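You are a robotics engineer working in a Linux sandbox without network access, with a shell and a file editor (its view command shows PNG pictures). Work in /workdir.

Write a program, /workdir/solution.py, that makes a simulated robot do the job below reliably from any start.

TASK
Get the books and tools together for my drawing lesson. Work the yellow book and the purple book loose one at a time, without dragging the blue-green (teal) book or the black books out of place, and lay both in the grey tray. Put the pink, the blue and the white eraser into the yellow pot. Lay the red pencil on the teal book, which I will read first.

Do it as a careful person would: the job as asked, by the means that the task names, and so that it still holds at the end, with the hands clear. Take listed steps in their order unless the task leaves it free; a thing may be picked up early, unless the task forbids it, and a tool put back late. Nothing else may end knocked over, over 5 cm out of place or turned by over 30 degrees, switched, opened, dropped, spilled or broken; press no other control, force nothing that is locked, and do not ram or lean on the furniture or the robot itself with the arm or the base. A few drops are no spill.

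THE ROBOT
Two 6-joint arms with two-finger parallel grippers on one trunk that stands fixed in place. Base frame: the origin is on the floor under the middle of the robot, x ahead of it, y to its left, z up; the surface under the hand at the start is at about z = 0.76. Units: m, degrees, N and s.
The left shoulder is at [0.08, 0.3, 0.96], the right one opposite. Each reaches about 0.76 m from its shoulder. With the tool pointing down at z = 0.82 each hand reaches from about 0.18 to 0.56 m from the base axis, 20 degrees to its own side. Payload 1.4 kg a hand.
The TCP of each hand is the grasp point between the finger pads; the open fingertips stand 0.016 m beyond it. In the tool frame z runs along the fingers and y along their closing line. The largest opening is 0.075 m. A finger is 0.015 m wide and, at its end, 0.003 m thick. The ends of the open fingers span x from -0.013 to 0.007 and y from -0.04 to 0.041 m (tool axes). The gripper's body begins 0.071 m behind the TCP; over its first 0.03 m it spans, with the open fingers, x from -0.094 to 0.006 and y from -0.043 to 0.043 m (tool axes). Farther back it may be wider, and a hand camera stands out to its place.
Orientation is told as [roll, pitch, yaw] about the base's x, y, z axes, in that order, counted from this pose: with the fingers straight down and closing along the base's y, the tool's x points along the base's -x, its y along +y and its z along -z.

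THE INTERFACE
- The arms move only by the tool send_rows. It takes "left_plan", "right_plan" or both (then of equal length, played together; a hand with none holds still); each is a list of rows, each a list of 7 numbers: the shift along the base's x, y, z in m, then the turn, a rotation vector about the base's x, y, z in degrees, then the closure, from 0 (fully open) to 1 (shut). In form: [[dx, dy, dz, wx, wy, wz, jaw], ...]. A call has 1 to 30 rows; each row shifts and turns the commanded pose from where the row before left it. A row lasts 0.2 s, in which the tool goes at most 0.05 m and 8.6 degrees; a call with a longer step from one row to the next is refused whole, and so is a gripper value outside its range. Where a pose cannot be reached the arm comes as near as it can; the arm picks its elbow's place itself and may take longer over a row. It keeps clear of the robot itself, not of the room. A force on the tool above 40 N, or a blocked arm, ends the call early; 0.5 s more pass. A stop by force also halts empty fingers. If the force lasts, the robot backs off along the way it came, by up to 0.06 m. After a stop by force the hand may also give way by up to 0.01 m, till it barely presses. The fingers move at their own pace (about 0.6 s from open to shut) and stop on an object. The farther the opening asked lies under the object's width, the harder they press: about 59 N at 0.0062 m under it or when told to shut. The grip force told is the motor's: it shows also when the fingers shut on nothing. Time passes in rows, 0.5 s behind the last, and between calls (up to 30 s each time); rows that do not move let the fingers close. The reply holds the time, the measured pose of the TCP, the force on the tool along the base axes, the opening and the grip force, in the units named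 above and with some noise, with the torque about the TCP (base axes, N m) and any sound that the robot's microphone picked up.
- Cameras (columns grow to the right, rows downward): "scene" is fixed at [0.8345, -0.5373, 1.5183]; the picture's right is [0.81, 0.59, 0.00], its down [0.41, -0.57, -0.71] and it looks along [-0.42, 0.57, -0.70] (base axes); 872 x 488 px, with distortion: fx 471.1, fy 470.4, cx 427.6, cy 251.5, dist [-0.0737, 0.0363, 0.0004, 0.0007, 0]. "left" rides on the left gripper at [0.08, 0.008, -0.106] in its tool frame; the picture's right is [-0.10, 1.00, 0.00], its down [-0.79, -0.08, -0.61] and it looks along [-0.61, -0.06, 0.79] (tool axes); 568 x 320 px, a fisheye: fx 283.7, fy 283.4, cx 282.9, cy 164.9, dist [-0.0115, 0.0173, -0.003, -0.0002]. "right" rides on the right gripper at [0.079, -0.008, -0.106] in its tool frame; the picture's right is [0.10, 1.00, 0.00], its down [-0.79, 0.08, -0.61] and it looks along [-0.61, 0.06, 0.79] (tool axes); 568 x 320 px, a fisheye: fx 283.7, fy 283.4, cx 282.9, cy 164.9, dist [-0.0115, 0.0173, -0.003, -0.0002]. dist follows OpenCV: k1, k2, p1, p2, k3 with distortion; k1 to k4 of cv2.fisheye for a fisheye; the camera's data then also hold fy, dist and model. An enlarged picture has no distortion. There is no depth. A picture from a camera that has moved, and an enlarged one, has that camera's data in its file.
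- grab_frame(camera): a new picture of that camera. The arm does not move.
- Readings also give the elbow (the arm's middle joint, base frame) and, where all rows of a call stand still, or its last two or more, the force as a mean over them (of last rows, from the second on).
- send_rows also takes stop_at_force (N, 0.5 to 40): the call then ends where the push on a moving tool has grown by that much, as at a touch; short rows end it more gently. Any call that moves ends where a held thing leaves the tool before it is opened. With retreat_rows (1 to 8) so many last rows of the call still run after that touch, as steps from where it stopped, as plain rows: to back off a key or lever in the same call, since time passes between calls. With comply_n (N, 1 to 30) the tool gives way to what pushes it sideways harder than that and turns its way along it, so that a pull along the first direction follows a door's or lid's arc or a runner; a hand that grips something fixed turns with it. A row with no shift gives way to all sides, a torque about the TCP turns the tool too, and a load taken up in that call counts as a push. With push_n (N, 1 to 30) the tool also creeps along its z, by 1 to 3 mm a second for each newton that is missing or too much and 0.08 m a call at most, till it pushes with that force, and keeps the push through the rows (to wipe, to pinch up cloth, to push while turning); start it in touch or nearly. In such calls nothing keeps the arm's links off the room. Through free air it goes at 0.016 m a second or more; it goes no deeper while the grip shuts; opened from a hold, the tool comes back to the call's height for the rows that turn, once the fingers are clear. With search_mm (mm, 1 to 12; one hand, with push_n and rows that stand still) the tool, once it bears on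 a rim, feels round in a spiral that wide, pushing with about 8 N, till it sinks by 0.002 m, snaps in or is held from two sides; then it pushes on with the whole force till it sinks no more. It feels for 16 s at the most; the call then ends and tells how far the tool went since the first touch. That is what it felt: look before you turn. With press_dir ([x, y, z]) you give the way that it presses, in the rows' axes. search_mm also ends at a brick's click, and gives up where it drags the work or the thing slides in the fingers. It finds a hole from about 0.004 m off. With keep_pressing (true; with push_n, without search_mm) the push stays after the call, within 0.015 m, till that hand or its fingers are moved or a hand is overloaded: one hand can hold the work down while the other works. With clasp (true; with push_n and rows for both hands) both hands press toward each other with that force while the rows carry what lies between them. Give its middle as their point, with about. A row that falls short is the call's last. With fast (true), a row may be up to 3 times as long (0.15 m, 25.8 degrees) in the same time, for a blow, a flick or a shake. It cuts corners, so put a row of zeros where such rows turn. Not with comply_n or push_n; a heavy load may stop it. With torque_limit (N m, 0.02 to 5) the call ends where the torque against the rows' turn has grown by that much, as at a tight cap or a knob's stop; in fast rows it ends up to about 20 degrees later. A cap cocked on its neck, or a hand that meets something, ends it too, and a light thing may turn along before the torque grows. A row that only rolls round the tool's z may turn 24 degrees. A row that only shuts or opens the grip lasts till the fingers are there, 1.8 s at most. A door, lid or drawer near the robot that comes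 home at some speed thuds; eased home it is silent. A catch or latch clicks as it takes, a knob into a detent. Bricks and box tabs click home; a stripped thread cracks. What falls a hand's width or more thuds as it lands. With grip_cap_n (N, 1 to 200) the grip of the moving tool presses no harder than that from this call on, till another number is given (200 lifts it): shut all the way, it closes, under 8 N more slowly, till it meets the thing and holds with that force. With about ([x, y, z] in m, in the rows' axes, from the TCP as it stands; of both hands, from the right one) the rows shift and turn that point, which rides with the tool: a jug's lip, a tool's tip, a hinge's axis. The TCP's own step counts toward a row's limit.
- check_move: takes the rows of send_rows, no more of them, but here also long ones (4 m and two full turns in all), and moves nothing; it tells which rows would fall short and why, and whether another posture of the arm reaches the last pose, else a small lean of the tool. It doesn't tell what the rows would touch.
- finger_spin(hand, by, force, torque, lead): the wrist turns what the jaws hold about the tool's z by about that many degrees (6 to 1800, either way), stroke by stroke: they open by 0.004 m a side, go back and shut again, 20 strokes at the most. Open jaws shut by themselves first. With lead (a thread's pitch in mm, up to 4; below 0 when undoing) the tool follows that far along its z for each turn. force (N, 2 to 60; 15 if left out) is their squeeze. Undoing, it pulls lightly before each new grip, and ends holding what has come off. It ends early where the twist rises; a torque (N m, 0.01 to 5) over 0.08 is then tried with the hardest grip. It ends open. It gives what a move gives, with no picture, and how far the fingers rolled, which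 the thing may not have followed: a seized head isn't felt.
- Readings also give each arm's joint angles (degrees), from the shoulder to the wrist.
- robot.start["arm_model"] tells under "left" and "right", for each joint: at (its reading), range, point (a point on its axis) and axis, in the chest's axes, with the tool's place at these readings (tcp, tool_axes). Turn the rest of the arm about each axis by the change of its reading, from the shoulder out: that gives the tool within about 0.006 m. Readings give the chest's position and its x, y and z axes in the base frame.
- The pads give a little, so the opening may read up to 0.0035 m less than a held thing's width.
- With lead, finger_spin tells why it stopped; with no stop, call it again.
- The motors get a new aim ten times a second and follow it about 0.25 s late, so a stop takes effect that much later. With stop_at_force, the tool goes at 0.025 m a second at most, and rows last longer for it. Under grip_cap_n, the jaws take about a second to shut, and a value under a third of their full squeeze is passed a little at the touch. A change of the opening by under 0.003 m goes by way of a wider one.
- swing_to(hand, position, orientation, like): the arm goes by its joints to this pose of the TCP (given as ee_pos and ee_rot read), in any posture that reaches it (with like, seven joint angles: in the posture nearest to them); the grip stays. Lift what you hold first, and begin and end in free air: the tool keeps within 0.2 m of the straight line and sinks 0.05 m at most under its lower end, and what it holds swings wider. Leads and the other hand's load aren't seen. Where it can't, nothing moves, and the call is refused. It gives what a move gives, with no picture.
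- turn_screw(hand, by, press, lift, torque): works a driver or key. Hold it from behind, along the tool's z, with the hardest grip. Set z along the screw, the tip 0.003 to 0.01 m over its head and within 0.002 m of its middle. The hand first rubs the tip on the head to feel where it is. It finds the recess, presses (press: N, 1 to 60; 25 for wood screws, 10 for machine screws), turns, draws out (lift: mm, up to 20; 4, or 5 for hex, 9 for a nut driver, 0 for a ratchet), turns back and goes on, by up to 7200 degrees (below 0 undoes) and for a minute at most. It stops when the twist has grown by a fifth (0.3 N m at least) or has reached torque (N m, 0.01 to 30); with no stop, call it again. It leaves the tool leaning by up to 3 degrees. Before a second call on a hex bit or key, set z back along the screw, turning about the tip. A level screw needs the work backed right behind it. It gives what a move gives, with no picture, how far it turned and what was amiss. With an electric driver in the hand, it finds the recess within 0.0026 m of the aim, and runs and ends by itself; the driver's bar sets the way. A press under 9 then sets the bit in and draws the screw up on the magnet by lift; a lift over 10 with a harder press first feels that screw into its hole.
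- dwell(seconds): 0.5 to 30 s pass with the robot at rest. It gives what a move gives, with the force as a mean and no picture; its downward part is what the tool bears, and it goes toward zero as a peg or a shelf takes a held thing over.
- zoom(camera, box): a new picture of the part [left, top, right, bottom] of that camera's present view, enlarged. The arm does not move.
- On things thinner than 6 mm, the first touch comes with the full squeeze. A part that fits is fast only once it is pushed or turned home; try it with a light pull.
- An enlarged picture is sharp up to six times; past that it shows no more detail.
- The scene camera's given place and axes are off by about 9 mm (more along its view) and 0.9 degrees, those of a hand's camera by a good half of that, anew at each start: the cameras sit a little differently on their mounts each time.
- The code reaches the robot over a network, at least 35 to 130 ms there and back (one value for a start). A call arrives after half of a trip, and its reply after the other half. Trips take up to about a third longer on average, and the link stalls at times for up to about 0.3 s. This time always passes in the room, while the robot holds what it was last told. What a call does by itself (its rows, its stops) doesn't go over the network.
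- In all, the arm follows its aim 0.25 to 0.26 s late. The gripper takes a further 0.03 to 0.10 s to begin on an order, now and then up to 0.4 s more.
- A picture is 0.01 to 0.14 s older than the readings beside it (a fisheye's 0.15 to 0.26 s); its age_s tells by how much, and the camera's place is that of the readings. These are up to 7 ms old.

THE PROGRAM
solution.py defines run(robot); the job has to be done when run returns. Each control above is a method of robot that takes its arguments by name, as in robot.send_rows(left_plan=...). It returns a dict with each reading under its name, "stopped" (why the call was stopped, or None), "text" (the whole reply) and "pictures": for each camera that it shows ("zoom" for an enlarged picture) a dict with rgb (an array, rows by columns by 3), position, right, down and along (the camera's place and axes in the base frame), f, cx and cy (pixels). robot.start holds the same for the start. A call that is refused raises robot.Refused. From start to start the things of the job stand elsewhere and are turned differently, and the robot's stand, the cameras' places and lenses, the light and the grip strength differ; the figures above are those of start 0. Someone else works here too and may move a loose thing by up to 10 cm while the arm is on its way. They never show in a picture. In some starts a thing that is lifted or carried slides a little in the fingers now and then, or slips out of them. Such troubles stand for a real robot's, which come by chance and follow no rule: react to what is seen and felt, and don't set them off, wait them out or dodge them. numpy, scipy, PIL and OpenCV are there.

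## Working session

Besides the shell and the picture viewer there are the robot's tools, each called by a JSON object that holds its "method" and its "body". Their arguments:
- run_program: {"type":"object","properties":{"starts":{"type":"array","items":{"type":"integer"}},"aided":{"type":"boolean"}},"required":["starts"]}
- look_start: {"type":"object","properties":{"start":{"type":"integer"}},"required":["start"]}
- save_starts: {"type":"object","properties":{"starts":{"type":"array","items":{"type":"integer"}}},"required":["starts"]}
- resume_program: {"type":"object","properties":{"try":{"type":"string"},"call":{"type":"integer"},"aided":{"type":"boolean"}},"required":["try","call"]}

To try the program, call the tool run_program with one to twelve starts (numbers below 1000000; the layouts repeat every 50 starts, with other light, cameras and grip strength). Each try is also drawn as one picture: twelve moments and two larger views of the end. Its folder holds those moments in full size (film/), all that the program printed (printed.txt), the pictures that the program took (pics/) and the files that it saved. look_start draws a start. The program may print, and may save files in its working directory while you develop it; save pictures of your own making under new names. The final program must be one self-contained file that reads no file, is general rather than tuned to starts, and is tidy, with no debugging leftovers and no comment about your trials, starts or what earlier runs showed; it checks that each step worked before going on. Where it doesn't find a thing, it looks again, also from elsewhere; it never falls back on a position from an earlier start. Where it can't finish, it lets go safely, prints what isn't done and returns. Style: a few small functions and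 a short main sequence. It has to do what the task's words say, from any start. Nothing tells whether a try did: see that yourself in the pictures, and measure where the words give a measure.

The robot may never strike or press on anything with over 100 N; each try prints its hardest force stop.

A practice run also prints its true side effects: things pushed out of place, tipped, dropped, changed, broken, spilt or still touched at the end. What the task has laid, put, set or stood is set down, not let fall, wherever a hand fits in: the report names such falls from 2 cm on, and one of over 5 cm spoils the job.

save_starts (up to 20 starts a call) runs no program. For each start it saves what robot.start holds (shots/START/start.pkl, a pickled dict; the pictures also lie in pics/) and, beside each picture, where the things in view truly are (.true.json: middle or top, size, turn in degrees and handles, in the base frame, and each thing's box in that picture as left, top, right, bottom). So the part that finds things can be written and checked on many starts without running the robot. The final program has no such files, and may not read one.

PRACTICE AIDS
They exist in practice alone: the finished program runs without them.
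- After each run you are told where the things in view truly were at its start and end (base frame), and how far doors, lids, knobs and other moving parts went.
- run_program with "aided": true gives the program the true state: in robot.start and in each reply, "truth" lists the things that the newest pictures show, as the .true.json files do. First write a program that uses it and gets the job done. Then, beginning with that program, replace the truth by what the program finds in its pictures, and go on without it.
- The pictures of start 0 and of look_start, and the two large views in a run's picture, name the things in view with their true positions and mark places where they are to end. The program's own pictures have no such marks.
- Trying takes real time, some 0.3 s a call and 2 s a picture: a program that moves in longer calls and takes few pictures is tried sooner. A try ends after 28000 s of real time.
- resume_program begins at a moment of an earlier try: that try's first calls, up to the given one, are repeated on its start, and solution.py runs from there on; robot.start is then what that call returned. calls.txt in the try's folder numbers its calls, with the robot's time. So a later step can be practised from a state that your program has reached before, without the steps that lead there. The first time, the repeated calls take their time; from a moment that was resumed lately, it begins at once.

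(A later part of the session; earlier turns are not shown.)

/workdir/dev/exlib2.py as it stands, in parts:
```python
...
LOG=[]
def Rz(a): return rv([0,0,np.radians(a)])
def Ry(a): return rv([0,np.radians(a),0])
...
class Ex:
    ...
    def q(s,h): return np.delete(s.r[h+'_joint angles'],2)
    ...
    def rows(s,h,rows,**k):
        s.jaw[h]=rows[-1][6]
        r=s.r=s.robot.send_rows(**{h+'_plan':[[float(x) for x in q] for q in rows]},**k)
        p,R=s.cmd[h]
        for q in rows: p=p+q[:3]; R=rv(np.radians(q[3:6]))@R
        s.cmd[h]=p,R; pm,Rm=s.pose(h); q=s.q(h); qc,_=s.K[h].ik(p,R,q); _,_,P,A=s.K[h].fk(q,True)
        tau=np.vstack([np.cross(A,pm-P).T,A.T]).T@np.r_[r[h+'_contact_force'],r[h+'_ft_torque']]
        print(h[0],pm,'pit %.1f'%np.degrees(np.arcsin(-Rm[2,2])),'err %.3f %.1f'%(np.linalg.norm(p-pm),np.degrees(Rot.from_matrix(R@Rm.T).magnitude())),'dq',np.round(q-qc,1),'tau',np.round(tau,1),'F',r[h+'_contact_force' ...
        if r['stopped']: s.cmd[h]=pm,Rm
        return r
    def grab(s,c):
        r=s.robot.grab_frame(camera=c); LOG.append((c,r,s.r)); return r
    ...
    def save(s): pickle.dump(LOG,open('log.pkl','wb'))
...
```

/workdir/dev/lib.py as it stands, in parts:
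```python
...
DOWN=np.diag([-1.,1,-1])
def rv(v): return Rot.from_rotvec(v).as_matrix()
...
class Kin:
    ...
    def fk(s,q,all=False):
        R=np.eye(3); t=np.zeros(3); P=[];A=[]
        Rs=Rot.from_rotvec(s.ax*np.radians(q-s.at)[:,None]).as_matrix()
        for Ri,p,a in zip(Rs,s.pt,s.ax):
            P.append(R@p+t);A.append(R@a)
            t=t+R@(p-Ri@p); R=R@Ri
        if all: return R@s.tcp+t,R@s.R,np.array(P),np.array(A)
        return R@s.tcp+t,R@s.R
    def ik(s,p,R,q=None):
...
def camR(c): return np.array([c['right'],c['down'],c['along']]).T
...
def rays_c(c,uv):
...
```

{"method": "run_program", "body": {"starts": [5], "aided": true}}

```text
start 5: the program ran to its end; ended at 31 s after 33 calls; force stops 0; side effects: book is still touched; picture: runs/010_start5/film.png
truly, at the start (base frame, m): book middle [0.57, 0.222, 0.913], turned 5.0 degrees; drawing tray middle [0.62, -0.1, 0.792], turned 0.0 degrees; book middle [0.59, 0.222, 0.879], turned 5.0 degrees; big eraser middle [0.401, 0.081, 0.766], turned -119.0 degrees; pencil pot middle [0.42, -0.198, 0.81], turned -105.0 degrees; eraser middle [0.4, -0.285, 0.766], turned 59.0 degrees; small eraser middle [0.31, -0.244, 0.765], turned -22.0 degrees; two B pencil middle [0.32, -0.045, 0.764], turned 72.0 degrees; book middle [0.61, 0.23, 0.845], turned 5.0 degrees; book middle [0.63, 0.226, 0.811], turned 5.0 degrees; book middle [0.63, 0.23, 0.777], turned 5.0 degrees; hard pencil middle [0.65, -0.35, 0.764], turned -8.0 degrees; soft pencil middle [0.645, -0.385, 0.764], turned 3.0 degrees; shavings drawer middle [0.716, -0.515, 0.781], slid to 0.0 (shut 0.0, open 0.05); sharpener crank middle [0.72, -0.584, 0.819], turned to 0.0 degrees (shut 0.0, open 360.0)
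truly, at the end (base frame, m): book middle [0.614, 0.203, 1.231], turned -171.0 degrees; drawing tray middle [0.62, -0.1, 0.792], turned 0.0 degrees; book middle [0.592, 0.222, 0.879], turned -6.0 degrees; big eraser middle [0.401, 0.081, 0.766], turned -119.0 degrees; pencil pot middle [0.42, -0.198, 0.81], turned -105.0 degrees; eraser middle [0.4, -0.285, 0.766], turned 59.0 degrees; small eraser middle [0.31, -0.244, 0.765], turned -22.0 degrees; two B pencil middle [0.32, -0.045, 0.764], turned 72.0 degrees; book middle [0.61, 0.23, 0.845], turned -8.0 degrees; hard pencil middle [0.65, -0.35, 0.764], turned -8.0 degrees; soft pencil middle [0.645, -0.385, 0.764], turned 3.0 degrees; shavings drawer middle [0.716, -0.515, 0.781], slid to 0.0 (shut 0.0, open 0.05); sharpener crank middle [0.72, -0.584, 0.819], turned to 0.0 degrees (shut 0.0, open 360.0); book middle [0.63, 0.226, 0.811], turned -15.0 degrees
truly, parts that move: shavings drawer slides from 0 (shut) to 50 (open) mm: 0 at the start, 0 to 0 on the way, 0 at the end; sharpener crank turns from 0 (shut) to 360 (open) degrees: 0 at the start, 0 to 0 on the way, 0 at the end
  3.4  2.6  4.3 -5.6  1.2] tau [-1.5  4.8  5.3  1.9 -1.3  0.5] F [-3.9, 4.4, -13.0] w 0.0339  
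    [([0.516, 0.222, 0.965], [0.897, 1.033])]
  des [0.475 0.208 1.032] 0.0 dq [ 0.   3.1  3.   5.2 -7.6  0.9]
l [0.477 0.207 1.032] pit 36.6 err 0.062 12.3 dq [-0.   3.3  3.   4.5 -7.3  1.1] tau [-1.1  5.2  5.7  2.  -1.4  0.5] F [-4.3, 3.4, -14.2] w 0.0339  
    [([0.521, 0.219, 0.983], [0.918, 1.049])]
  des [0.475 0.208 1.047] 0.0 dq [ 0.   3.1  3.   5.2 -7.6  0.9]
l [0.478 0.207 1.048] pit 36.5 err 0.061 12.1 dq [-0.   3.4  2.8  4.2 -7.3  1. ] tau [-0.   4.5  3.8  1.  -1.6  0.3] F [0.0, 0.1, -11.3] w 0.0339  
    [([0.522, 0.219, 0.999], [0.933, 1.064])]
  des [0.475 0.208 1.067] 0.0 dq [ 0.   3.1  3.   5.2 -7.6  0.9]
l [0.478 0.206 1.067] pit 36.6 err 0.062 12.3 dq [ 0.1  3.4  3.   4.2 -7.3  1. ] tau [-1.   5.   5.3  1.8 -1.5  0.5] F [-3.3, 3.4, -13.9] w 0.0339  
    [([0.521, 0.219, 1.018], [0.952, 1.084])]
  des [0.475 0.208 1.047] 0.0 dq [ 0.   3.1  3.   5.2 -7.6  0.9]
l [0.477 0.206 1.054] pit 36.6 err 0.055 12.1 dq [ 0.1  3.2  1.6  5.6 -7.3  1.1] tau [ 1.   3.5  1.7  0.  -1.5 -0.1] F [4.4, -3.4, -6.8] w 0.0339  
    [([0.521, 0.219, 1.005], [0.939, 1.071])]
  des [0.475 0.208 1.032] 0.0 dq [ 0.   3.1  3.   5.2 -7.6  0.9]
l [0.478 0.206 1.041] pit 36.3 err 0.053 11.7 dq [ 0.1  2.9  1.6  5.4 -7.3  1.2] tau [ 2.   2.8  0.9 -0.2 -1.6 -0.1] F [3.8, -5.6, -4.9] w 0.0339  
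    [([0.522, 0.218, 0.993], [0.927, 1.059])]
  des [0.477 0.208 1.036] 0.0001 dq [ 0.   3.1  3.2  6.5 -7.1  1. ]
l [0.482 0.205 1.04 ] pit 27.8 err 0.059 12.7 dq [-0.   3.6  1.6  6.5 -7.4  1.7] tau [ 1.5  3.5  1.4  0.2 -1.8  0. ] F [4.8, -4.6, -6.6] w 0.0339  
    [([0.535, 0.218, 0.999], [0.942, 1.057])]
  des [0.479 0.209 1.039] 0.0001 dq [ 0.   3.1  3.3  7.5 -5.7  1.1]
l [0.484 0.205 1.044] pit 18.5 err 0.058 13.1 dq [-0.1  3.7  1.6  7.9 -6.   1.7] tau [ 1.1  3.1  1.6  0.6 -1.5 -0. ] F [3.9, -3.3, -5.8] w 0.0339  
    [([0.543, 0.218, 1.014], [0.969, 1.06])]
  des [0.479 0.209 1.024] 0.0 dq [ 0.   3.1  3.2  7.5 -5.7  1.1]
l [0.482 0.206 1.037] pit 17.9 err 0.050 12.2 dq [-0.1  2.4  1.7  8.  -5.9  1.7] tau [ 0.4  2.7  2.1  1.  -0.9  0. ] F [0.6, -1.0, -5.5] w 0.0339  
    [([0.542, 0.219, 1.008], [0.963, 1.054])]
l [0.553 0.196 1.26 ] pit 17.5 err 0.639 11.4 dq [ 8.1 17.6 -5.7 30.8  8.8 30.5] tau [-0.6  3.5  2.9  2.  -0.3  0.6] F [-5.7, 2.4, -11.3] w 0.0339  ['left hand out of reach, approached as far as the arm can: row 6 (row 6: the arm is stretched; short by 0.015 m and 0.0 degrees)']
```

```bash
cd /workdir; cat $(ls -d runs/* | tail -1)/printed.txt | cut -c1-400 | head -24 | sed 's/  */ /g'
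```

```text
l [0.302 0.299 0.99 ] pit 89.6 err 0.002 0.4 dq [-0.1 0.3 -0.3 -0.2 -0.3 -0.1] tau [-0.1 0. -0.5 -0.5 0.1 -0. ] F [1.9, 0.5, -0.1] w 0.0749 
l [0.42 0.219 0.997] pit 35.5 err 0.003 0.7 dq [ 0.1 0.7 -0.3 0.5 -0.2 0.2] tau [ 0.2 -0.3 -0.8 -0.4 -0.1 -0.1] F [2.0, -0.9, 1.2] w 0.065 
l [0.449 0.204 0.927] pit 14.0 err 0.003 0.7 dq [ 0. -0.4 -0.3 0.2 -0.3 0.1] tau [ 0.3 -1. -0.8 -0.3 0. -0.2] F [0.1, -0.7, 3.0] w 0.065 
l [0.488 0.211 0.914] pit 12.5 err 0.004 0.4 dq [ 0.2 -0.7 0.4 0.9 0.4 0.5] tau [-0.4 -0.4 0.7 0.1 0.7 -0. ] F [-3.5, 1.6, 1.4] w 0.065 
l [0.49 0.21 0.92] pit 10.9 err 0.007 1.7 dq [ 0.3 -0.5 0.2 -1.7 1. -0.5] tau [ 0.6 -0.9 -0.1 -0.3 0.5 -0.2] F [-3.2, -0.3, 1.9] w 0.0384 
l [0.463 0.204 0.93 ] pit 11.4 err 0.007 1.7 dq [-0.3 0.9 -0.9 -2.2 -0.5 -0.5] tau [ 0.5 1.6 -1. -0.1 -1.2 0.1] F [7.6, -3.0, -5.8] w 0.0368 
l [0.459 0.206 0.916] pit 12.1 err 0.004 0.3 dq [-0. -0.3 -0.4 0.2 -0.2 -0.4] tau [-0.4 -0.6 -0.3 -0.1 0.2 -0.2] F [0.4, 0.9, 2.0] w 0.0646 
l [0.479 0.207 0.908] pit 12.2 err 0.004 0.4 dq [ 0.5 -0.6 0.7 -0. 0.2 -0.1] tau [-0. -0.9 0.8 -0. 0.8 -0.1] F [-5.7, 1.7, 3.3] w 0.0646 
l [0.487 0.202 0.929] pit 8.7 err 0.024 4.8 dq [ 0.5 -1.1 -0.7 -4.8 0.8 -2.3] tau [ 0.7 -1.7 -1.2 -0.8 0.1 -0.4] F [-0.8, -0.8, 3.5] w 0.0346 
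 [([0.551, 0.218, 0.92], [0.896, 0.945])]
 des [0.477 0.208 0.961] 0.0 dq [ 0. 1. 1. 2.2 -2.4 0.3]
l [0.485 0.204 0.975] pit 24.4 err 0.008 0.9 dq [ 0.4 1. 0.5 -2.2 -0.4 -0.5] tau [-1. 0.9 1.1 0.2 0.2 0. ] F [-0.2, 3.1, -3.1] w 0.0346 
 [([0.54, 0.219, 0.944], [0.896, 0.991])]
 des [0.475 0.208 0.997] 0.0 dq [ 0. 1.7 1.7 2.9 -4.2 0.5]
l [0.48 0.205 1.001] pit 35.2 err 0.030 4.5 dq [ 0.3 2.2 1.2 0.8 -3. 1.2] tau [-0.1 2.9 2.5 0.6 -0.8 0.4] F [-0.9, 0.3, -7.9] w 0.0346 
 [([0.526, 0.219, 0.957], [0.896, 1.018])]
 des [0.475 0.208 1.022] 0.0 dq [ 0. 2.4 2.3 4.1 -5.9 0.7]
l [0.474 0.207 1.015] pit 37.6 err 0.056 11.0 dq [ 0.2 3.4 2.6 4.3 -5.6 1.2] tau [-1.5 4.8 5.3 1.9 -1.3 0.5] F [-3.9, 4.4, -13.0] w 0.0339 
 [([0.516, 0.222, 0.965], [0.897, 1.033])]
 des [0.475 0.208 1.032] 0.0 dq [ 0. 3.1 3. 5.2 -7.6 0.9]
l [0.477 0.207 1.032] pit 36.6 err 0.062 12.3 dq [-0. 3.3 3. 4.5 -7.3 1.1] tau [-1.1 5.2 5.7 2. -1.4 0.5] F [-4.3, 3.4, -14.2] w 0.0339 
 [([0.521, 0.219, 0.983], [0.918, 1.049])]
 des [0.475 0.208 1.047] 0.0 dq [ 0. 3.1 3. 5.2 -7.6 0.9]
l [0.478 0.207 1.048] pit 36.5 err 0.061 12.1 dq [-0. 3.4 2.8 4.2 -7.3 1. ] tau [-0. 4.5 3.8 1. -1.6 0.3] F [0.0, 0.1, -11.3] w 0.0339 
```

```bash
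cd /workdir
cat > dev/ex8.py <<'E'
def aim(heading,pitch,roll=0): return Rz(heading)@Ry(pitch-90)@Rz(roll)@DOWN
def run(robot):
    e=Ex(robot)
    def go(h,p,R,jaw=0):
        K=e.K[h]; q0,_=K.ik(*e.cmd[h],e.q(h)); q1,err=K.ik(np.array(p),R)
        if err>5e-4 or q1[2]<22: print('no',p); return
        rows=[];pp,RR=e.cmd[h]; n=max(6,min(30,int(np.abs(q1-q0).max()/3)+1))
        for s in np.linspace(0,1,n+1)[1:]:
            a,B=K.fk(q0+s*(q1-q0)); rows.append([*(a-pp),*Rot.from_matrix(B@RR.T).as_rotvec(degrees=True),jaw]); pp,RR=a,B
        e.rows(h,rows); e.r=robot.dwell(seconds=0.5); e.grab(h)
    try:
        LOG.append(('start',robot.start,robot.start))
        go('left',[0.27,0.3,0.99],DOWN); go('left',[0.27,0.12,0.99],aim(-10,90)); go('left',[0.36,0.12,0.99],aim(-10,88),1)
        go('left',[0.4,0.22,1.12],aim(0,62),1); go('left',[0.4,0.22,1.12],aim(0,62),0); go('left',[0.2,0.52,0.99],aim(55,90))
        h='right'
        for p,a,j in (([0.27,-0.3,0.99],(0,90),0),([0.38,-0.3,0.99],(0,90),1),([0.46,-0.15,1.08],(5,65),1),([0.46,-0.15,1.08],(5,65),0),([0.5,-0.3,1.1],(35,55),0),([0.6,-0.35,1.05],(50,50),0),
            ([0.45,-0.25,1.0],(10,80,60),0),([0.45,-0.2,1.0],(10,80,-40),0),([0.52,-0.12,1.15],(0,45),0),([0.5,0,1.15],(25,45),0),([0.46,0.1,1.13],(15,50),0),([0.46,0.1,1.13],(-15,45),0),
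            ([0.46,0.1,1.1],(35,40,-45),0),([0.44,0.16,1.06],(35,35,-90),0),([0.45,0.2,0.98],(25,25,-90),0),([0.44,0.2,0.92],(25,8,-90),0),([0.42,0.15,1.03],(35,20,-90),0),([0.5,-0.05,1.03],(25,35,-90),0),([0.55,-0.1,0.95],(25,45,-90),0),([0.58,-0.1,0.88],(25,50,-90),0),([0.5,-0.2,1.03],(20,50,0),0),([0.5,-0.2,1.03],(5,40,70),0),([0.6,-0.2,0.95],(5,45,0),0),([0.7,-0.2,0.95],(20,35,0),0)):
            go(h,p,aim(*a),j)
    finally: e.save()
E
cat dev/lib.py dev/exlib2.py dev/ex8.py > solution.py; sed -i 's/^        print(h\[0\],pm/        if r["stopped"] or "reach" in r["text"]: print(h[0],pm/' solution.py
```

```text
(no output)
```

{"method": "run_program", "body": {"starts": [6,11,21], "aided": true}}

```text
start 6: the program ran to its end; ended at 115 s after 75 calls; force stops 0; side effects: none; picture: runs/011_start6/film.png
truly, at the start (base frame, m): book middle [0.57, 0.222, 0.913], turned 5.0 degrees; drawing tray middle [0.62, -0.1, 0.792], turned 0.0 degrees; book middle [0.59, 0.222, 0.879], turned 5.0 degrees; big eraser middle [0.424, -0.049, 0.766], turned 116.0 degrees; pencil pot middle [0.418, -0.148, 0.81], turned -16.0 degrees; eraser middle [0.429, -0.321, 0.766], turned -46.0 degrees; small eraser middle [0.313, -0.294, 0.765], turned 120.0 degrees; two B pencil middle [0.355, 0.042, 0.764], turned 140.0 degrees; book middle [0.61, 0.23, 0.845], turned 5.0 degrees; book middle [0.63, 0.226, 0.811], turned 5.0 degrees; book middle [0.63, 0.23, 0.777], turned 5.0 degrees; hard pencil middle [0.65, -0.35, 0.764], turned -8.0 degrees; soft pencil middle [0.645, -0.385, 0.764], turned 3.0 degrees; shavings drawer middle [0.716, -0.515, 0.781], slid to 0.0 (shut 0.0, open 0.05)
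truly, at the end (base frame, m): book middle [0.57, 0.222, 0.913], turned 5.0 degrees; drawing tray middle [0.62, -0.1, 0.792], turned 0.0 degrees; book middle [0.59, 0.222, 0.879], turned 5.0 degrees; big eraser middle [0.424, -0.049, 0.766], turned 116.0 degrees; pencil pot middle [0.418, -0.148, 0.81], turned -16.0 degrees; eraser middle [0.429, -0.321, 0.766], turned -46.0 degrees; small eraser middle [0.313, -0.294, 0.765], turned 120.0 degrees; two B pencil middle [0.355, 0.042, 0.764], turned 140.0 degrees; book middle [0.61, 0.23, 0.845], turned 5.0 degrees; hard pencil middle [0.65, -0.35, 0.764], turned -8.0 degrees; colour pencil middle [0.85, -0.25, 0.764], turned -2.0 degrees; colour pencil middle [0.84, -0.285, 0.764], turned 1.0 degrees; soft pencil middle [0.645, -0.385, 0.764], turned 3.0 degrees; paint box middle [0.991, -0.21, 0.766], turned -90.0 degrees; shavings drawer middle [0.716, -0.515, 0.781], slid to 0.0 (shut 0.0, open 0.05); title card middle [0.9, -0.42, 0.761], turned -90.0 degrees
truly, parts that move: shavings drawer slides from 0 (shut) to 50 (open) mm: 0 at the start, 0 to 0 on the way, 0 at the end; eraser drawer slides from 0 (shut) to 320 (open) mm: 0 at the start, 0 to 0 on the way, 0 at the end; instrument drawer slides from 0 (shut) to 320 (open) mm: 0 at the start, 0 to 0 on the way, 0 at the end; pencil drawer slides from 0 (shut) to 320 (open) mm: 0 at the start, 0 to 0 on the way, 0 at the end; sharpener crank turns from 0 (shut) to 360 (open) degrees: 0 at the start, 0 to 0 on the way, 0 at the end
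no [0.6, -0.35, 1.05]
no [0.52, -0.12, 1.15]
no [0.5, 0, 1.15]
no [0.46, 0.1, 1.13]
no [0.46, 0.1, 1.13]

start 11: the program ran to its end; ended at 111 s after 75 calls; force stops 0; side effects: none; picture: runs/011_start11/film.png
truly, at the start (base frame, m): book middle [0.62, 0.272, 0.913], turned 5.0 degrees; drawing tray middle [0.67, -0.05, 0.792], turned 0.0 degrees; book middle [0.64, 0.272, 0.879], turned 5.0 degrees; big eraser middle [0.373, 0.037, 0.766], turned -4.0 degrees; pencil pot middle [0.393, -0.147, 0.81], turned -177.0 degrees; eraser middle [0.491, -0.151, 0.766], turned 18.0 degrees; small eraser middle [0.433, -0.288, 0.765], turned 157.0 degrees; two B pencil middle [0.468, 0.164, 0.764], turned 51.0 degrees; book middle [0.66, 0.28, 0.845], turned 5.0 degrees; book middle [0.68, 0.276, 0.811], turned 5.0 degrees; book middle [0.68, 0.28, 0.777], turned 5.0 degrees; soft pencil middle [0.695, -0.335, 0.764], turned 3.0 degrees; hard pencil middle [0.7, -0.3, 0.764], turned -8.0 degrees; shavings drawer middle [0.766, -0.465, 0.781], slid to 0.0 (shut 0.0, open 0.05)
truly, at the end (base frame, m): book middle [0.62, 0.272, 0.913], turned 5.0 degrees; drawing tray middle [0.67, -0.05, 0.792], turned 0.0 degrees; book middle [0.64, 0.272, 0.879], turned 5.0 degrees; big eraser middle [0.373, 0.037, 0.766], turned -4.0 degrees; pencil pot middle [0.393, -0.147, 0.81], turned -177.0 degrees; eraser middle [0.491, -0.151, 0.766], turned 18.0 degrees; small eraser middle [0.433, -0.288, 0.765], turned 157.0 degrees; two B pencil middle [0.468, 0.164, 0.764], turned 51.0 degrees; book middle [0.66, 0.28, 0.845], turned 5.0 degrees; hard pencil middle [0.7, -0.3, 0.764], turned -8.0 degrees; soft pencil middle [0.695, -0.335, 0.764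], turned 3.0 degrees; colour pencil middle [0.89, -0.235, 0.764], turned 1.0 degrees; colour pencil middle [0.9, -0.2, 0.764], turned -2.0 degrees; eraser drawer middle [0.547, -0.207, 0.659], slid to 0.0 (shut 0.0, open 0.32); title card middle [0.95, -0.37, 0.761], turned -90.0 degrees; paint box middle [1.041, -0.16, 0.766], turned -90.0 degrees
truly, parts that move: shavings drawer slides from 0 (shut) to 50 (open) mm: 0 at the start, 0 to 0 on the way, 0 at the end; eraser drawer slides from 0 (shut) to 320 (open) mm: 0 at the start, 0 to 0 on the way, 0 at the end; instrument drawer slides from 0 (shut) to 320 (open) mm: 0 at the start, 0 to 0 on the way, 0 at the end; sharpener crank turns from 0 (shut) to 360 (open) degrees: 0 at the start, 0 to 0 on the way, 0 at the end
no [0.6, -0.35, 1.05]
no [0.52, -0.12, 1.15]
no [0.5, 0, 1.15]
no [0.46, 0.1, 1.13]
no [0.46, 0.1, 1.13]

start 21: the program ran to its end; ended at 116 s after 75 calls; force stops 0; side effects: none; picture: runs/011_start21/film.png
truly, at the start (base frame, m): book middle [0.57, 0.272, 0.913], turned 5.0 degrees; drawing tray middle [0.67, -0.009, 0.792], turned -92.0 degrees; book middle [0.59, 0.272, 0.879], turned 5.0 degrees; big eraser middle [0.394, 0.105, 0.766], turned -47.0 degrees; pencil pot middle [0.399, -0.146, 0.81], turned -148.0 degrees; eraser middle [0.469, -0.316, 0.766], turned 141.0 degrees; small eraser middle [0.362, -0.319, 0.765], turned -167.0 degrees; two B pencil middle [0.326, -0.008, 0.764], turned -54.0 degrees; book middle [0.61, 0.28, 0.845], turned 5.0 degrees; book middle [0.63, 0.276, 0.811], turned 5.0 degrees; book middle [0.63, 0.28, 0.777], turned 5.0 degrees; eraser drawer middle [0.497, -0.207, 0.659], slid to 0.0 (shut 0.0, open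 0.32); soft pencil middle [0.645, -0.335, 0.764], turned 3.0 degrees; hard pencil middle [0.65, -0.3, 0.764], turned -8.0 degrees; shavings drawer middle [0.716, -0.465, 0.781], slid to 0.0 (shut 0.0, open 0.05); sharpener crank middle [0.72, -0.534, 0.819], turned to 0.0 degrees (shut 0.0, open 360.0)
truly, at the end (base frame, m): book middle [0.57, 0.272, 0.913], turned 5.0 degrees; drawing tray middle [0.67, -0.009, 0.792], turned -92.0 degrees; book middle [0.59, 0.272, 0.879], turned 5.0 degrees; big eraser middle [0.394, 0.105, 0.766], turned -47.0 degrees; pencil pot middle [0.399, -0.146, 0.81], turned -148.0 degrees; eraser middle [0.469, -0.316, 0.766], turned 141.0 degrees; small eraser middle [0.362, -0.319, 0.765], turned -167.0 degrees; two B pencil middle [0.326, -0.008, 0.764], turned -54.0 degrees; book middle [0.61, 0.28, 0.845], turned 5.0 degrees; hard pencil middle [0.65, -0.3, 0.764], turned -8.0 degrees; soft pencil middle [0.645, -0.335, 0.764], turned 3.0 degrees; colour pencil middle [0.84, -0.235, 0.764], turned 1.0 degrees; colour pencil middle [0.85, -0.2, 0.764], turned -2.0 degrees; shavings drawer middle [0.716, -0.465, 0.781], slid to 0.0 (shut 0.0, open 0.05); title card middle [0.9, -0.37, 0.761], turned -90.0 degrees; eraser drawer middle [0.497, -0.207, 0.659], slid to 0.0 (shut 0.0, open 0.32)
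truly, parts that move: eraser drawer slides from 0 (shut) to 320 (open) mm: 0 at the start, 0 to 0 on the way, 0 at the end; shavings drawer slides from 0 (shut) to 50 (open) mm: 0 at the start, 0 to 0 on the way, 0 at the end; sharpener crank turns from 0 (shut) to 360 (open) degrees: 0 at the start, 0 to 0 on the way, 0 at the end; instrument drawer slides from 0 (shut) to 320 (open) mm: 0 at the start, 0 to 0 on the way, 0 at the end
no [0.6, -0.35, 1.05]
no [0.52, -0.12, 1.15]
no [0.5, 0, 1.15]
no [0.46, 0.1, 1.13]
no [0.46, 0.1, 1.13]
```

```bash
cd /workdir; cat > dev/ba.py <<'E'
import sys; sys.path.insert(0,'dev')
from lib import *; import pickle,itertools
np.set_printoptions(precision=2,suppress=True,linewidth=200)
L=pickle.load(open(sys.argv[1]+'/log.pkl','rb')); h='right'
K=Kin(L[0][1]['arm_model'][h]); V=[l for l in L if l[0]==h]
if len(sys.argv)>2:
    g=lambda i:(255*(i[...,::-1]/255.)**0.6).astype('uint8')
    ims=[cv2.resize(g(l[1]['pictures'][l[0]]['rgb']),(454,256)) for l in L[1:25]]
    cv2.imwrite('view/m2.png',np.vstack([np.hstack(ims[i:i+4]) for i in range(0,24,4)]))
sift=cv2.SIFT_create(contrastThreshold=0.02); F=[]
for l in V:
    c=l[1]['pictures'][h]; g=(255*(c['rgb'].mean(2)/255)**0.5).astype('uint8')
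    m=np.full(g.shape,255,'uint8'); cv2.fillPoly(m,[np.array([(215,115),(90,250),(120,320),(225,320)]),np.array([(345,125),(465,260),(430,320),(335,320)])],0); m[270:,100:450]=0
    if l[2][h+'_grip_width']<0.02: m[120:,170:400]=0
    k,d=sift.detectAndCompute(g,m); F.append((rays_c(c,[p.pt for p in k]),d))
P=[]
for i,j in itertools.combinations(range(len(V)),2):
    m=[a for a,b in cv2.BFMatcher().knnMatch(F[i][1],F[j][1],k=2) if a.distance<0.72*b.distance]
    if len(m)<20: continue
    a=F[i][0][[x.queryIdx for x in m]];b=F[j][0][[x.trainIdx for x in m]]
    E,inl=cv2.findEssentialMat(a[:,:2]/a[:,2:],b[:,:2]/b[:,2:],np.eye(3),cv2.RANSAC,0.999,0.004); inl=inl.ravel()>0
    if inl.sum()>=15: P.append((i,j,a[inl],b[inl]))
print(len(P),sum(len(p[2]) for p in P),np.bincount([x for p in P for x in p[:2]]))
Q=[np.delete(l[2][h+'_joint angles'],2) for l in V]; C=[l[1]['pictures'][h] for l in V]
T0=[K.fk(q) for q in Q]
print('fk-vs-read',np.abs([t[0]-l[2][h+'_ee_pos'] for t,l in zip(T0,V)]).max(0)*1000)
def poses(x):
    out=[];dt=[]
    for q,c,(p0,R0) in zip(Q,C,T0):
        p,R=K.fk(q+x[:6]); D=R@R0.T
        out.append((p+D@(c['position']-p0)+R@x[6:9]/1000,R@rv(np.radians(x[9:12]))@R0.T@camR(c))); dt.append(p-p0)
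    return out,np.array(dt)
def epi(T):
    r=[]
    for i,j,a,b in P:
        t=T[j][0]-T[i][0];t=t/np.linalg.norm(t);A=a@T[i][1].T;B=b@T[j][1].T
        na=np.cross(t,A);nb=np.cross(t,B); r.append(283*(na*B).sum(1)/np.sqrt((na**2).sum(1)+(nb**2).sum(1)+1e-6))
    return np.concatenate(r)
for name,sg in(('joints',[3]*6+[4]*3+[.4]*3),('toolframe',[.001]*6+[10]*3+[4]*3),('both',[3]*6+[10]*3+[4]*3)):
    x=np.zeros(12)
    for fs in(5,0.5):
        s=least_squares(lambda x:np.r_[epi(poses(x*sg)[0]),np.tile(x*0.1,30)],x,loss='soft_l1',f_scale=fs);x=s.x
    print(name,x*sg,'med',np.median(np.abs(s.fun[:-360])).round(3),'tcp err',np.abs(poses(x*sg)[1]).mean(0)*1000)
E
python3 dev/ba.py runs/011_start6 1; python3 dev/ba.py runs/011_start11; python3 dev/ba.py runs/011_start21
```

```text
68 3789 [ 1  2 11 11  8  8 12  8  4  3  2  3  8  9  8 12  9 11  6]
fk-vs-read [0.3  0.67 0.72]
joints [ 0.01  1.21 -0.4  -3.9  -1.66  1.39  0.66  2.    2.69  0.61 -0.35  0.24] med 0.239 tcp err [11.53  9.15  4.34]
toolframe [ 0.   -0.   -0.   -0.   -0.    0.    1.16 -3.29  4.09 -0.51 -0.3   3.3 ] med 1.193 tcp err [0.01 0.01 0.02]
both [ 0.    1.18 -0.39 -3.9  -1.65 -6.51  0.27 19.09  2.73  0.62 -0.3   8.15] med 0.239 tcp err [11.73  5.49  2.63]
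65 2979 [ 1  8  6 12  8  6 11  9  5  3  3  4  9  7  3 11  9  8  7]
fk-vs-read [0.64 0.48 1.09]
joints [ 0.01  0.53  0.4   1.94  0.95  6.13 10.2   2.7   0.95  0.68  0.4   0.09] med 0.309 tcp err [5.69 2.38 9.31]
toolframe [ 0.    0.    0.    0.    0.    0.   16.12 18.07  3.84  0.92 -0.15  5.33] med 0.868 tcp err [0.01 0.   0.02]
both [ 0.01  0.52  0.41  1.93  0.95  1.62 10.21 13.23  0.91  0.67  0.43  4.59] med 0.309 tcp err [ 5.54  3.7  10.36]
74 3014 [ 5  7 12 13  9  9 11  6  5  3  3  5  9  8  5 12  9 10  7]
fk-vs-read [0.62 0.42 0.75]
joints [-0.    1.16 -0.49 -2.47 -2.21  1.71 -2.21 10.99  7.9  -0.33 -0.6  -0.17] med 0.384 tcp err [7.34 9.47 2.68]
toolframe [-0.   -0.   -0.   -0.   -0.    0.   -3.51  8.17  5.83 -1.44 -0.48  2.69] med 1.178 tcp err [0.   0.01 0.01]
both [-0.    1.16 -0.49 -2.47 -2.21  1.73 -2.18 10.96  7.93 -0.33 -0.6  -0.19] med 0.383 tcp err [7.34 9.52 2.68]
```

View /workdir/view/m2.png

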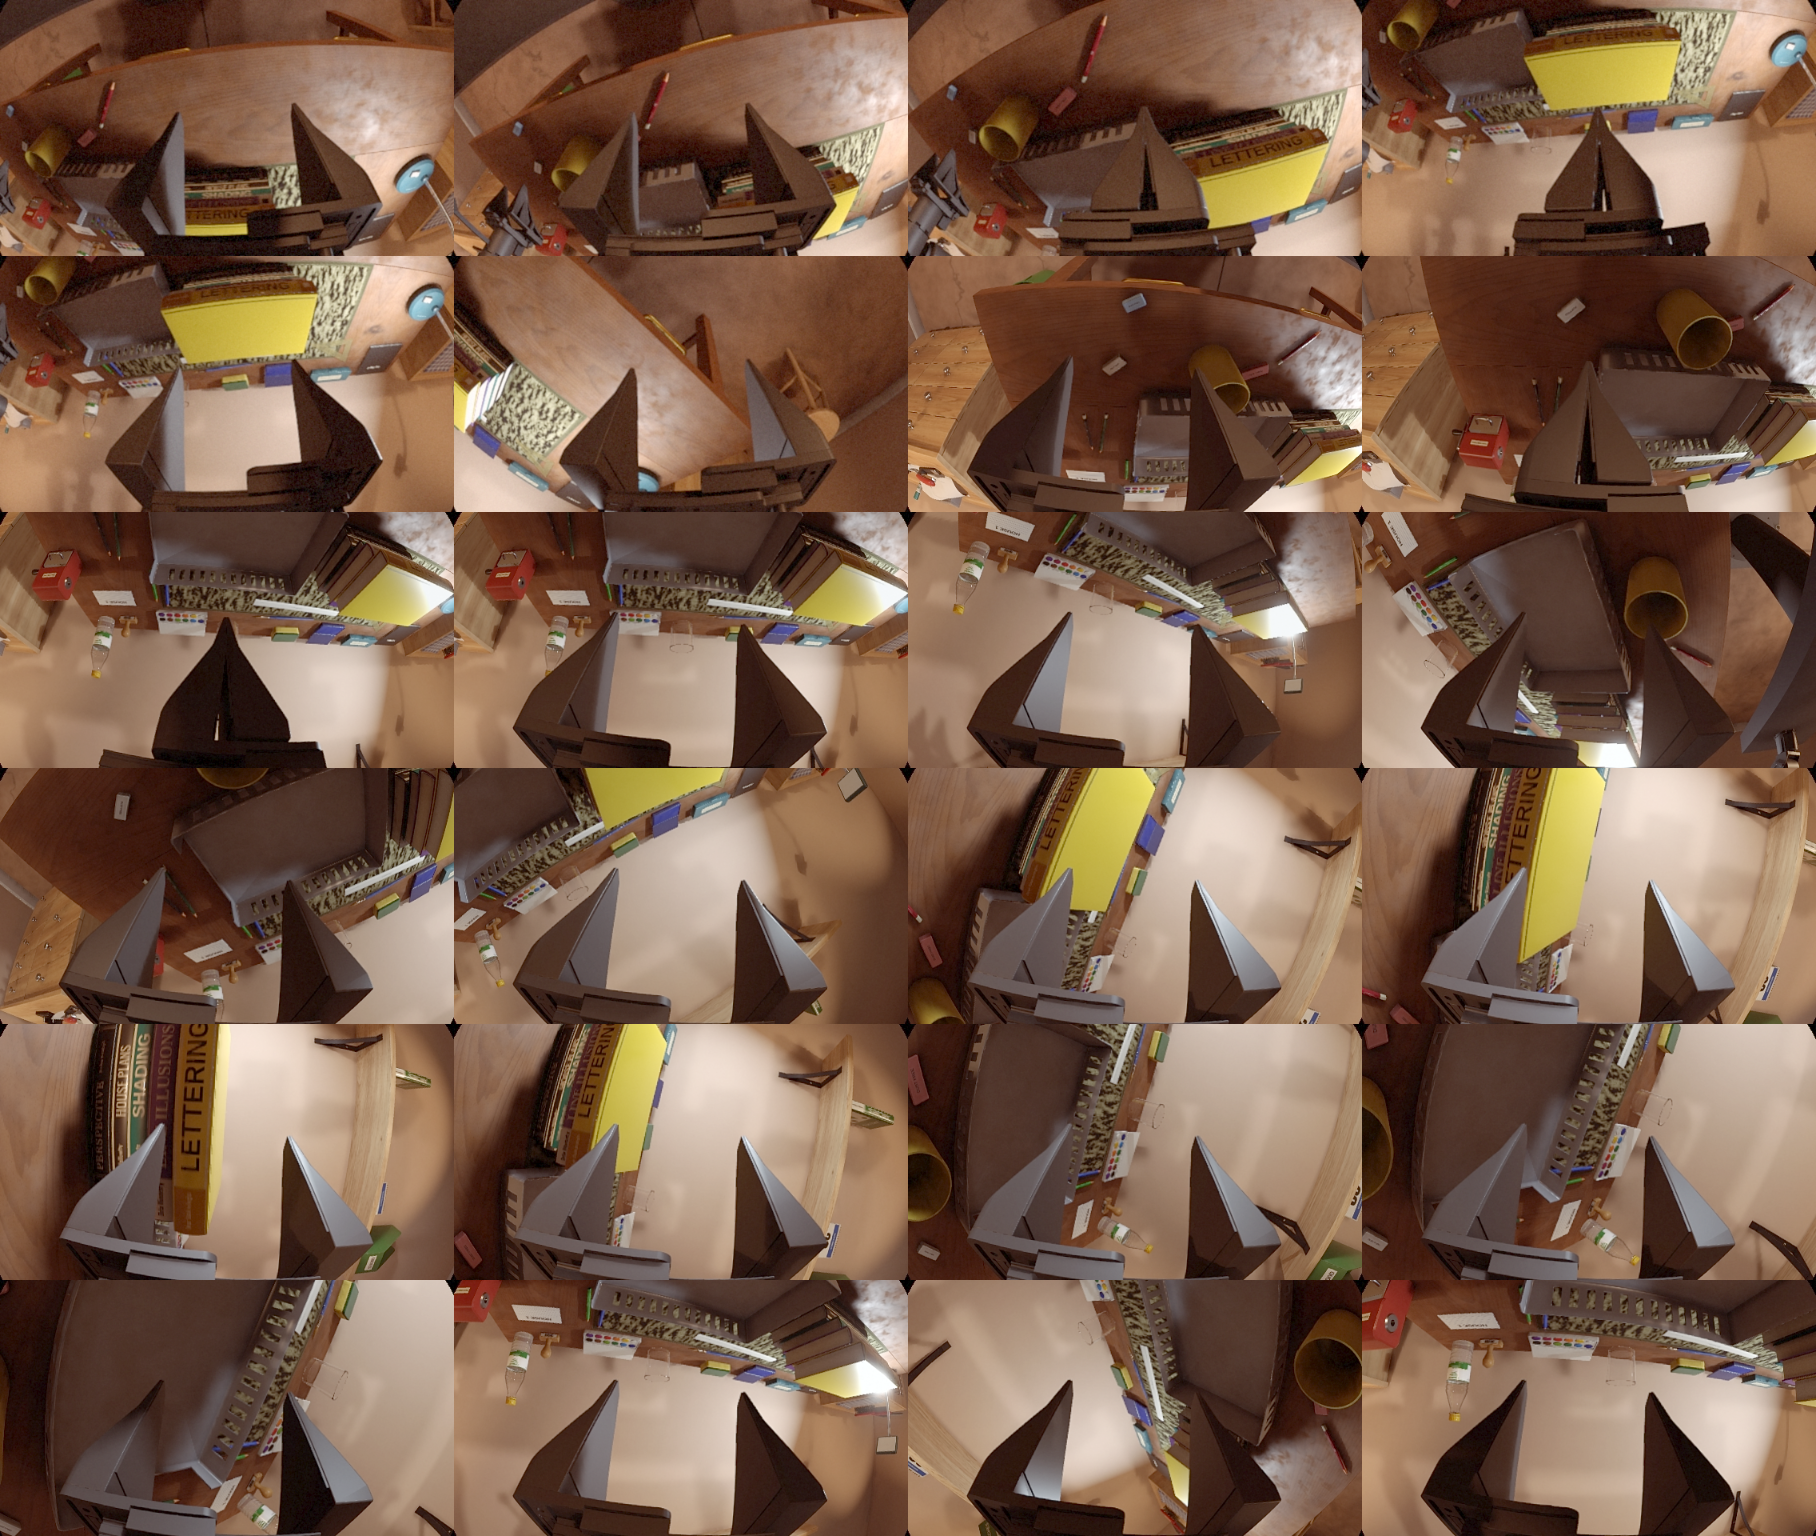

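```bash
cd /workdir
cat > dev/ba2.py <<'E'
exec(open('dev/ba.py').read().split("def poses")[0])
def grav(q):
    p,R,P_,A=K.fk(q,True)
    pts=[(1,1.3,(P_[1]+P_[2])/2),(2,0.9,(P_[2]+P_[3])/2),(3,.46,P_[4]),(4,.35,P_[5]),(5,.55,p+R@[-.035,0,-.09])]
    return np.array([sum(np.cross(A[j],x-P_[j])[2]*-9.8*m for k,m,x in pts if k>=j) for j in range(6)])
G=np.array([grav(q) for q in Q])
def poses(x):
    out=[];dt=[]
    for n,(q,c,(p0,R0),g) in enumerate(zip(Q,C,T0,G)):
        p,R=K.fk(q+x[:6]+x[12:18]*g+x[18:24]*np.tanh(g/0.05)+x[24+6*n:30+6*n]); D=R@R0.T
        out.append((p+D@(c['position']-p0)+R@x[6:9]/1000,R@rv(np.radians(x[9:12]))@R0.T@camR(c))); dt.append(p-p0)
    return out,np.array(dt)
I=np.concatenate([[i]*len(a) for i,j,a,b in P]);J=np.concatenate([[j]*len(a) for i,j,a,b in P]);AA=np.vstack([p[2] for p in P]);BB=np.vstack([p[3] for p in P])
un=lambda v:v/np.linalg.norm(v,axis=1)[:,None]
def epi(T):
    o=np.array([t[0] for t in T]);R=np.array([t[1] for t in T])
    A=np.einsum('nij,nj->ni',R[I],AA);B=np.einsum('nij,nj->ni',R[J],BB);t=un(o[J]-o[I])
    na=np.cross(t,A);nb=np.cross(t,B); e=283*(na*B).sum(1)/np.sqrt((na**2).sum(1)+(nb**2).sum(1)+1e-6)
    X=o[I]+A*((0.76-o[I,2])/np.minimum(A[:,2],-.05))[:,None]
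    return np.r_[e,200*(np.cross(un(X-o[J]),B)*un(na)).sum(1)]
z=1e-5;n=len(V)
for name,sg in(('joints',[z]+[3]*5+[4]*3+[.4]*3+[z]*(12+6*n)),('grav',[z]+[3]*5+[4]*3+[.4]*3+[z,.2,.2,1,1,1]+[z]*(6+6*n)),('g+b',[z]+[3]*5+[4]*3+[.4]*3+[z,.2,.2,1,1,1]+[z,z,z,.5,.5,.5]+[z]*6*n),('free',[z]+[3]*5+[4]*3+[.4]*3+[z,.2,.2,1,1,1]+[z,z,z,.5,.5,.5]+[.2,z,z,z,z,z]*n)):
    sg=np.array(sg);act=sg>z;x=np.zeros(act.sum())
    def full(x): y=np.zeros(len(sg));y[act]=x;return y*sg
    for fs,ls in((5,'soft_l1'),(1.5,'cauchy'),(0.5,'cauchy')):
        s=least_squares(lambda x:np.r_[epi(poses(full(x))[0])[:len(I)*(1 if fs>3 else 2)],np.tile(x*0.1,30)],x,loss=ls,f_scale=fs,max_nfev=25);x=s.x
    y=full(x);print(name,y[:6],y[6:9],y[9:12],'g',y[13:18],'b',y[21:24],'med',np.median(np.abs(s.fun[:len(I)])).round(3),(np.abs(s.fun[len(I):2*len(I)])<1).mean().round(2))
print(y[24::6]); print(np.diff([q[0] for q in Q],prepend=0))
E
for s in 6 11 21; do python3 dev/ba2.py runs/011_start$s | tail -6; done
```

```text
joints [ 0.    0.49 -0.99 -2.93 -1.66  1.67] [-1.88  2.62  1.36] [ 0.72 -0.28 -0.04] g [0. 0. 0. 0. 0.] b [0. 0. 0.] med 0.291 0.75
grav [ 0.   -2.17  1.89 -3.73 -1.76  1.96] [-4.8   3.88  1.46] [ 0.84  0.03 -0.17] g [ 0.11 -0.09  0.11  0.34  3.12] b [0. 0. 0.] med 0.222 0.77
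g+b [ 0.   -2.2   1.8  -3.64 -1.82  1.84] [-4.93  4.05  1.55] [ 0.82  0.04 -0.09] g [ 0.12 -0.08  0.1   1.87 -0.2 ] b [-0.1  -0.16  0.21] med 0.2 0.77
free [ 0.   -1.72  0.29 -3.31 -1.75  1.68] [-6.41  3.96  4.65] [ 0.79  0.06 -0.08] g [ 0.1   0.02  0.27 -0.52  0.03] b [-0.12  0.13  0.15] med 0.163 0.77
[ 0.07 -0.08 -0.1  -0.09 -0.13 -0.22  0.09 -0.    0.01 -0.01 -0.12  0.22  0.16  0.12  0.12  0.05 -0.12  0.02  0.01]
[ -0.1   0.   21.7  -0.1 -26.2  17.4  -2.2  32.9   6.1   5.9   2.   -5.5 -27.2  -9.   -0.8  -3.3  10.6 -10.4  -5. ]
joints [0.   0.14 0.38 2.15 0.99 6.07] [9.5  2.57 0.94] [0.68 0.46 0.1 ] g [0. 0. 0. 0. 0.] b [0. 0. 0.] med 0.316 0.64
grav [ 0.   -1.69  2.04  1.79  0.96  6.14] [7.09 3.02 2.1 ] [0.71 0.64 0.08] g [ 0.08 -0.05  0.18  0.3   1.74] b [0. 0. 0.] med 0.299 0.65
g+b [ 0.   -1.55  1.79  1.43  0.92  6.12] [6.97 3.13 2.28] [0.71 0.64 0.07] g [ 0.08 -0.04  0.17  1.19 -0.48] b [ 0.37 -0.11  0.19] med 0.277 0.65
free [ 0.   -0.94  1.07  1.63  0.93  6.09] [5.63 3.01 2.54] [0.7  0.64 0.04] g [ 0.06 -0.03  0.22  0.21  0.05] b [0.31 0.09 0.1 ] med 0.188 0.66
[ 0.15 -0.03 -0.11 -0.07  0.05 -0.14  0.14 -0.1  -0.09 -0.1  -0.16  0.16  0.09  0.08  0.07  0.08 -0.16  0.05  0.08]
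[  0.2  -0.1  21.5   0.  -26.3  17.3  -2.   32.8   6.1   6.    1.8  -5.4 -26.9  -9.2  -0.9  -3.3  10.6 -10.4  -4.9]
joints [ 0.    0.55 -0.9  -1.71 -2.31  1.6 ] [-4.33 11.5   6.72] [-0.26 -0.5  -0.13] g [0. 0. 0. 0. 0.] b [0. 0. 0.] med 0.42 0.61
grav [ 0.   -1.08  0.13 -2.1  -2.29  1.63] [-5.8  11.9   9.33] [-0.25 -0.36 -0.11] g [0.08 0.01 0.2  0.1  2.38] b [0. 0. 0.] med 0.362 0.63
g+b [ 0.   -0.91 -0.3  -2.41 -2.33  1.62] [-5.97 11.89  9.02] [-0.25 -0.36 -0.12] g [ 0.07  0.05  0.14  1.49 -0.45] b [ 0.45 -0.16  0.22] med 0.342 0.64
free [ 0.   -0.5  -1.08 -1.69 -2.34  1.55] [-6.86 11.97 10.21] [-0.23 -0.43 -0.14] g [ 0.06  0.08  0.21 -0.04  0.02] b [0.03 0.16 0.05] med 0.244 0.67
[ 0.01 -0.24 -0.18 -0.18 -0.03 -0.25  0.13  0.01  0.12  0.06 -0.03  0.31  0.13  0.14  0.15  0.08 -0.26 -0.02  0.03]
[ -0.2   0.1  21.4   0.2 -26.3  17.5  -2.2  32.8   6.2   5.9   1.9  -5.5 -26.9  -9.1  -0.9  -3.2  10.4 -10.4  -4.8]
```

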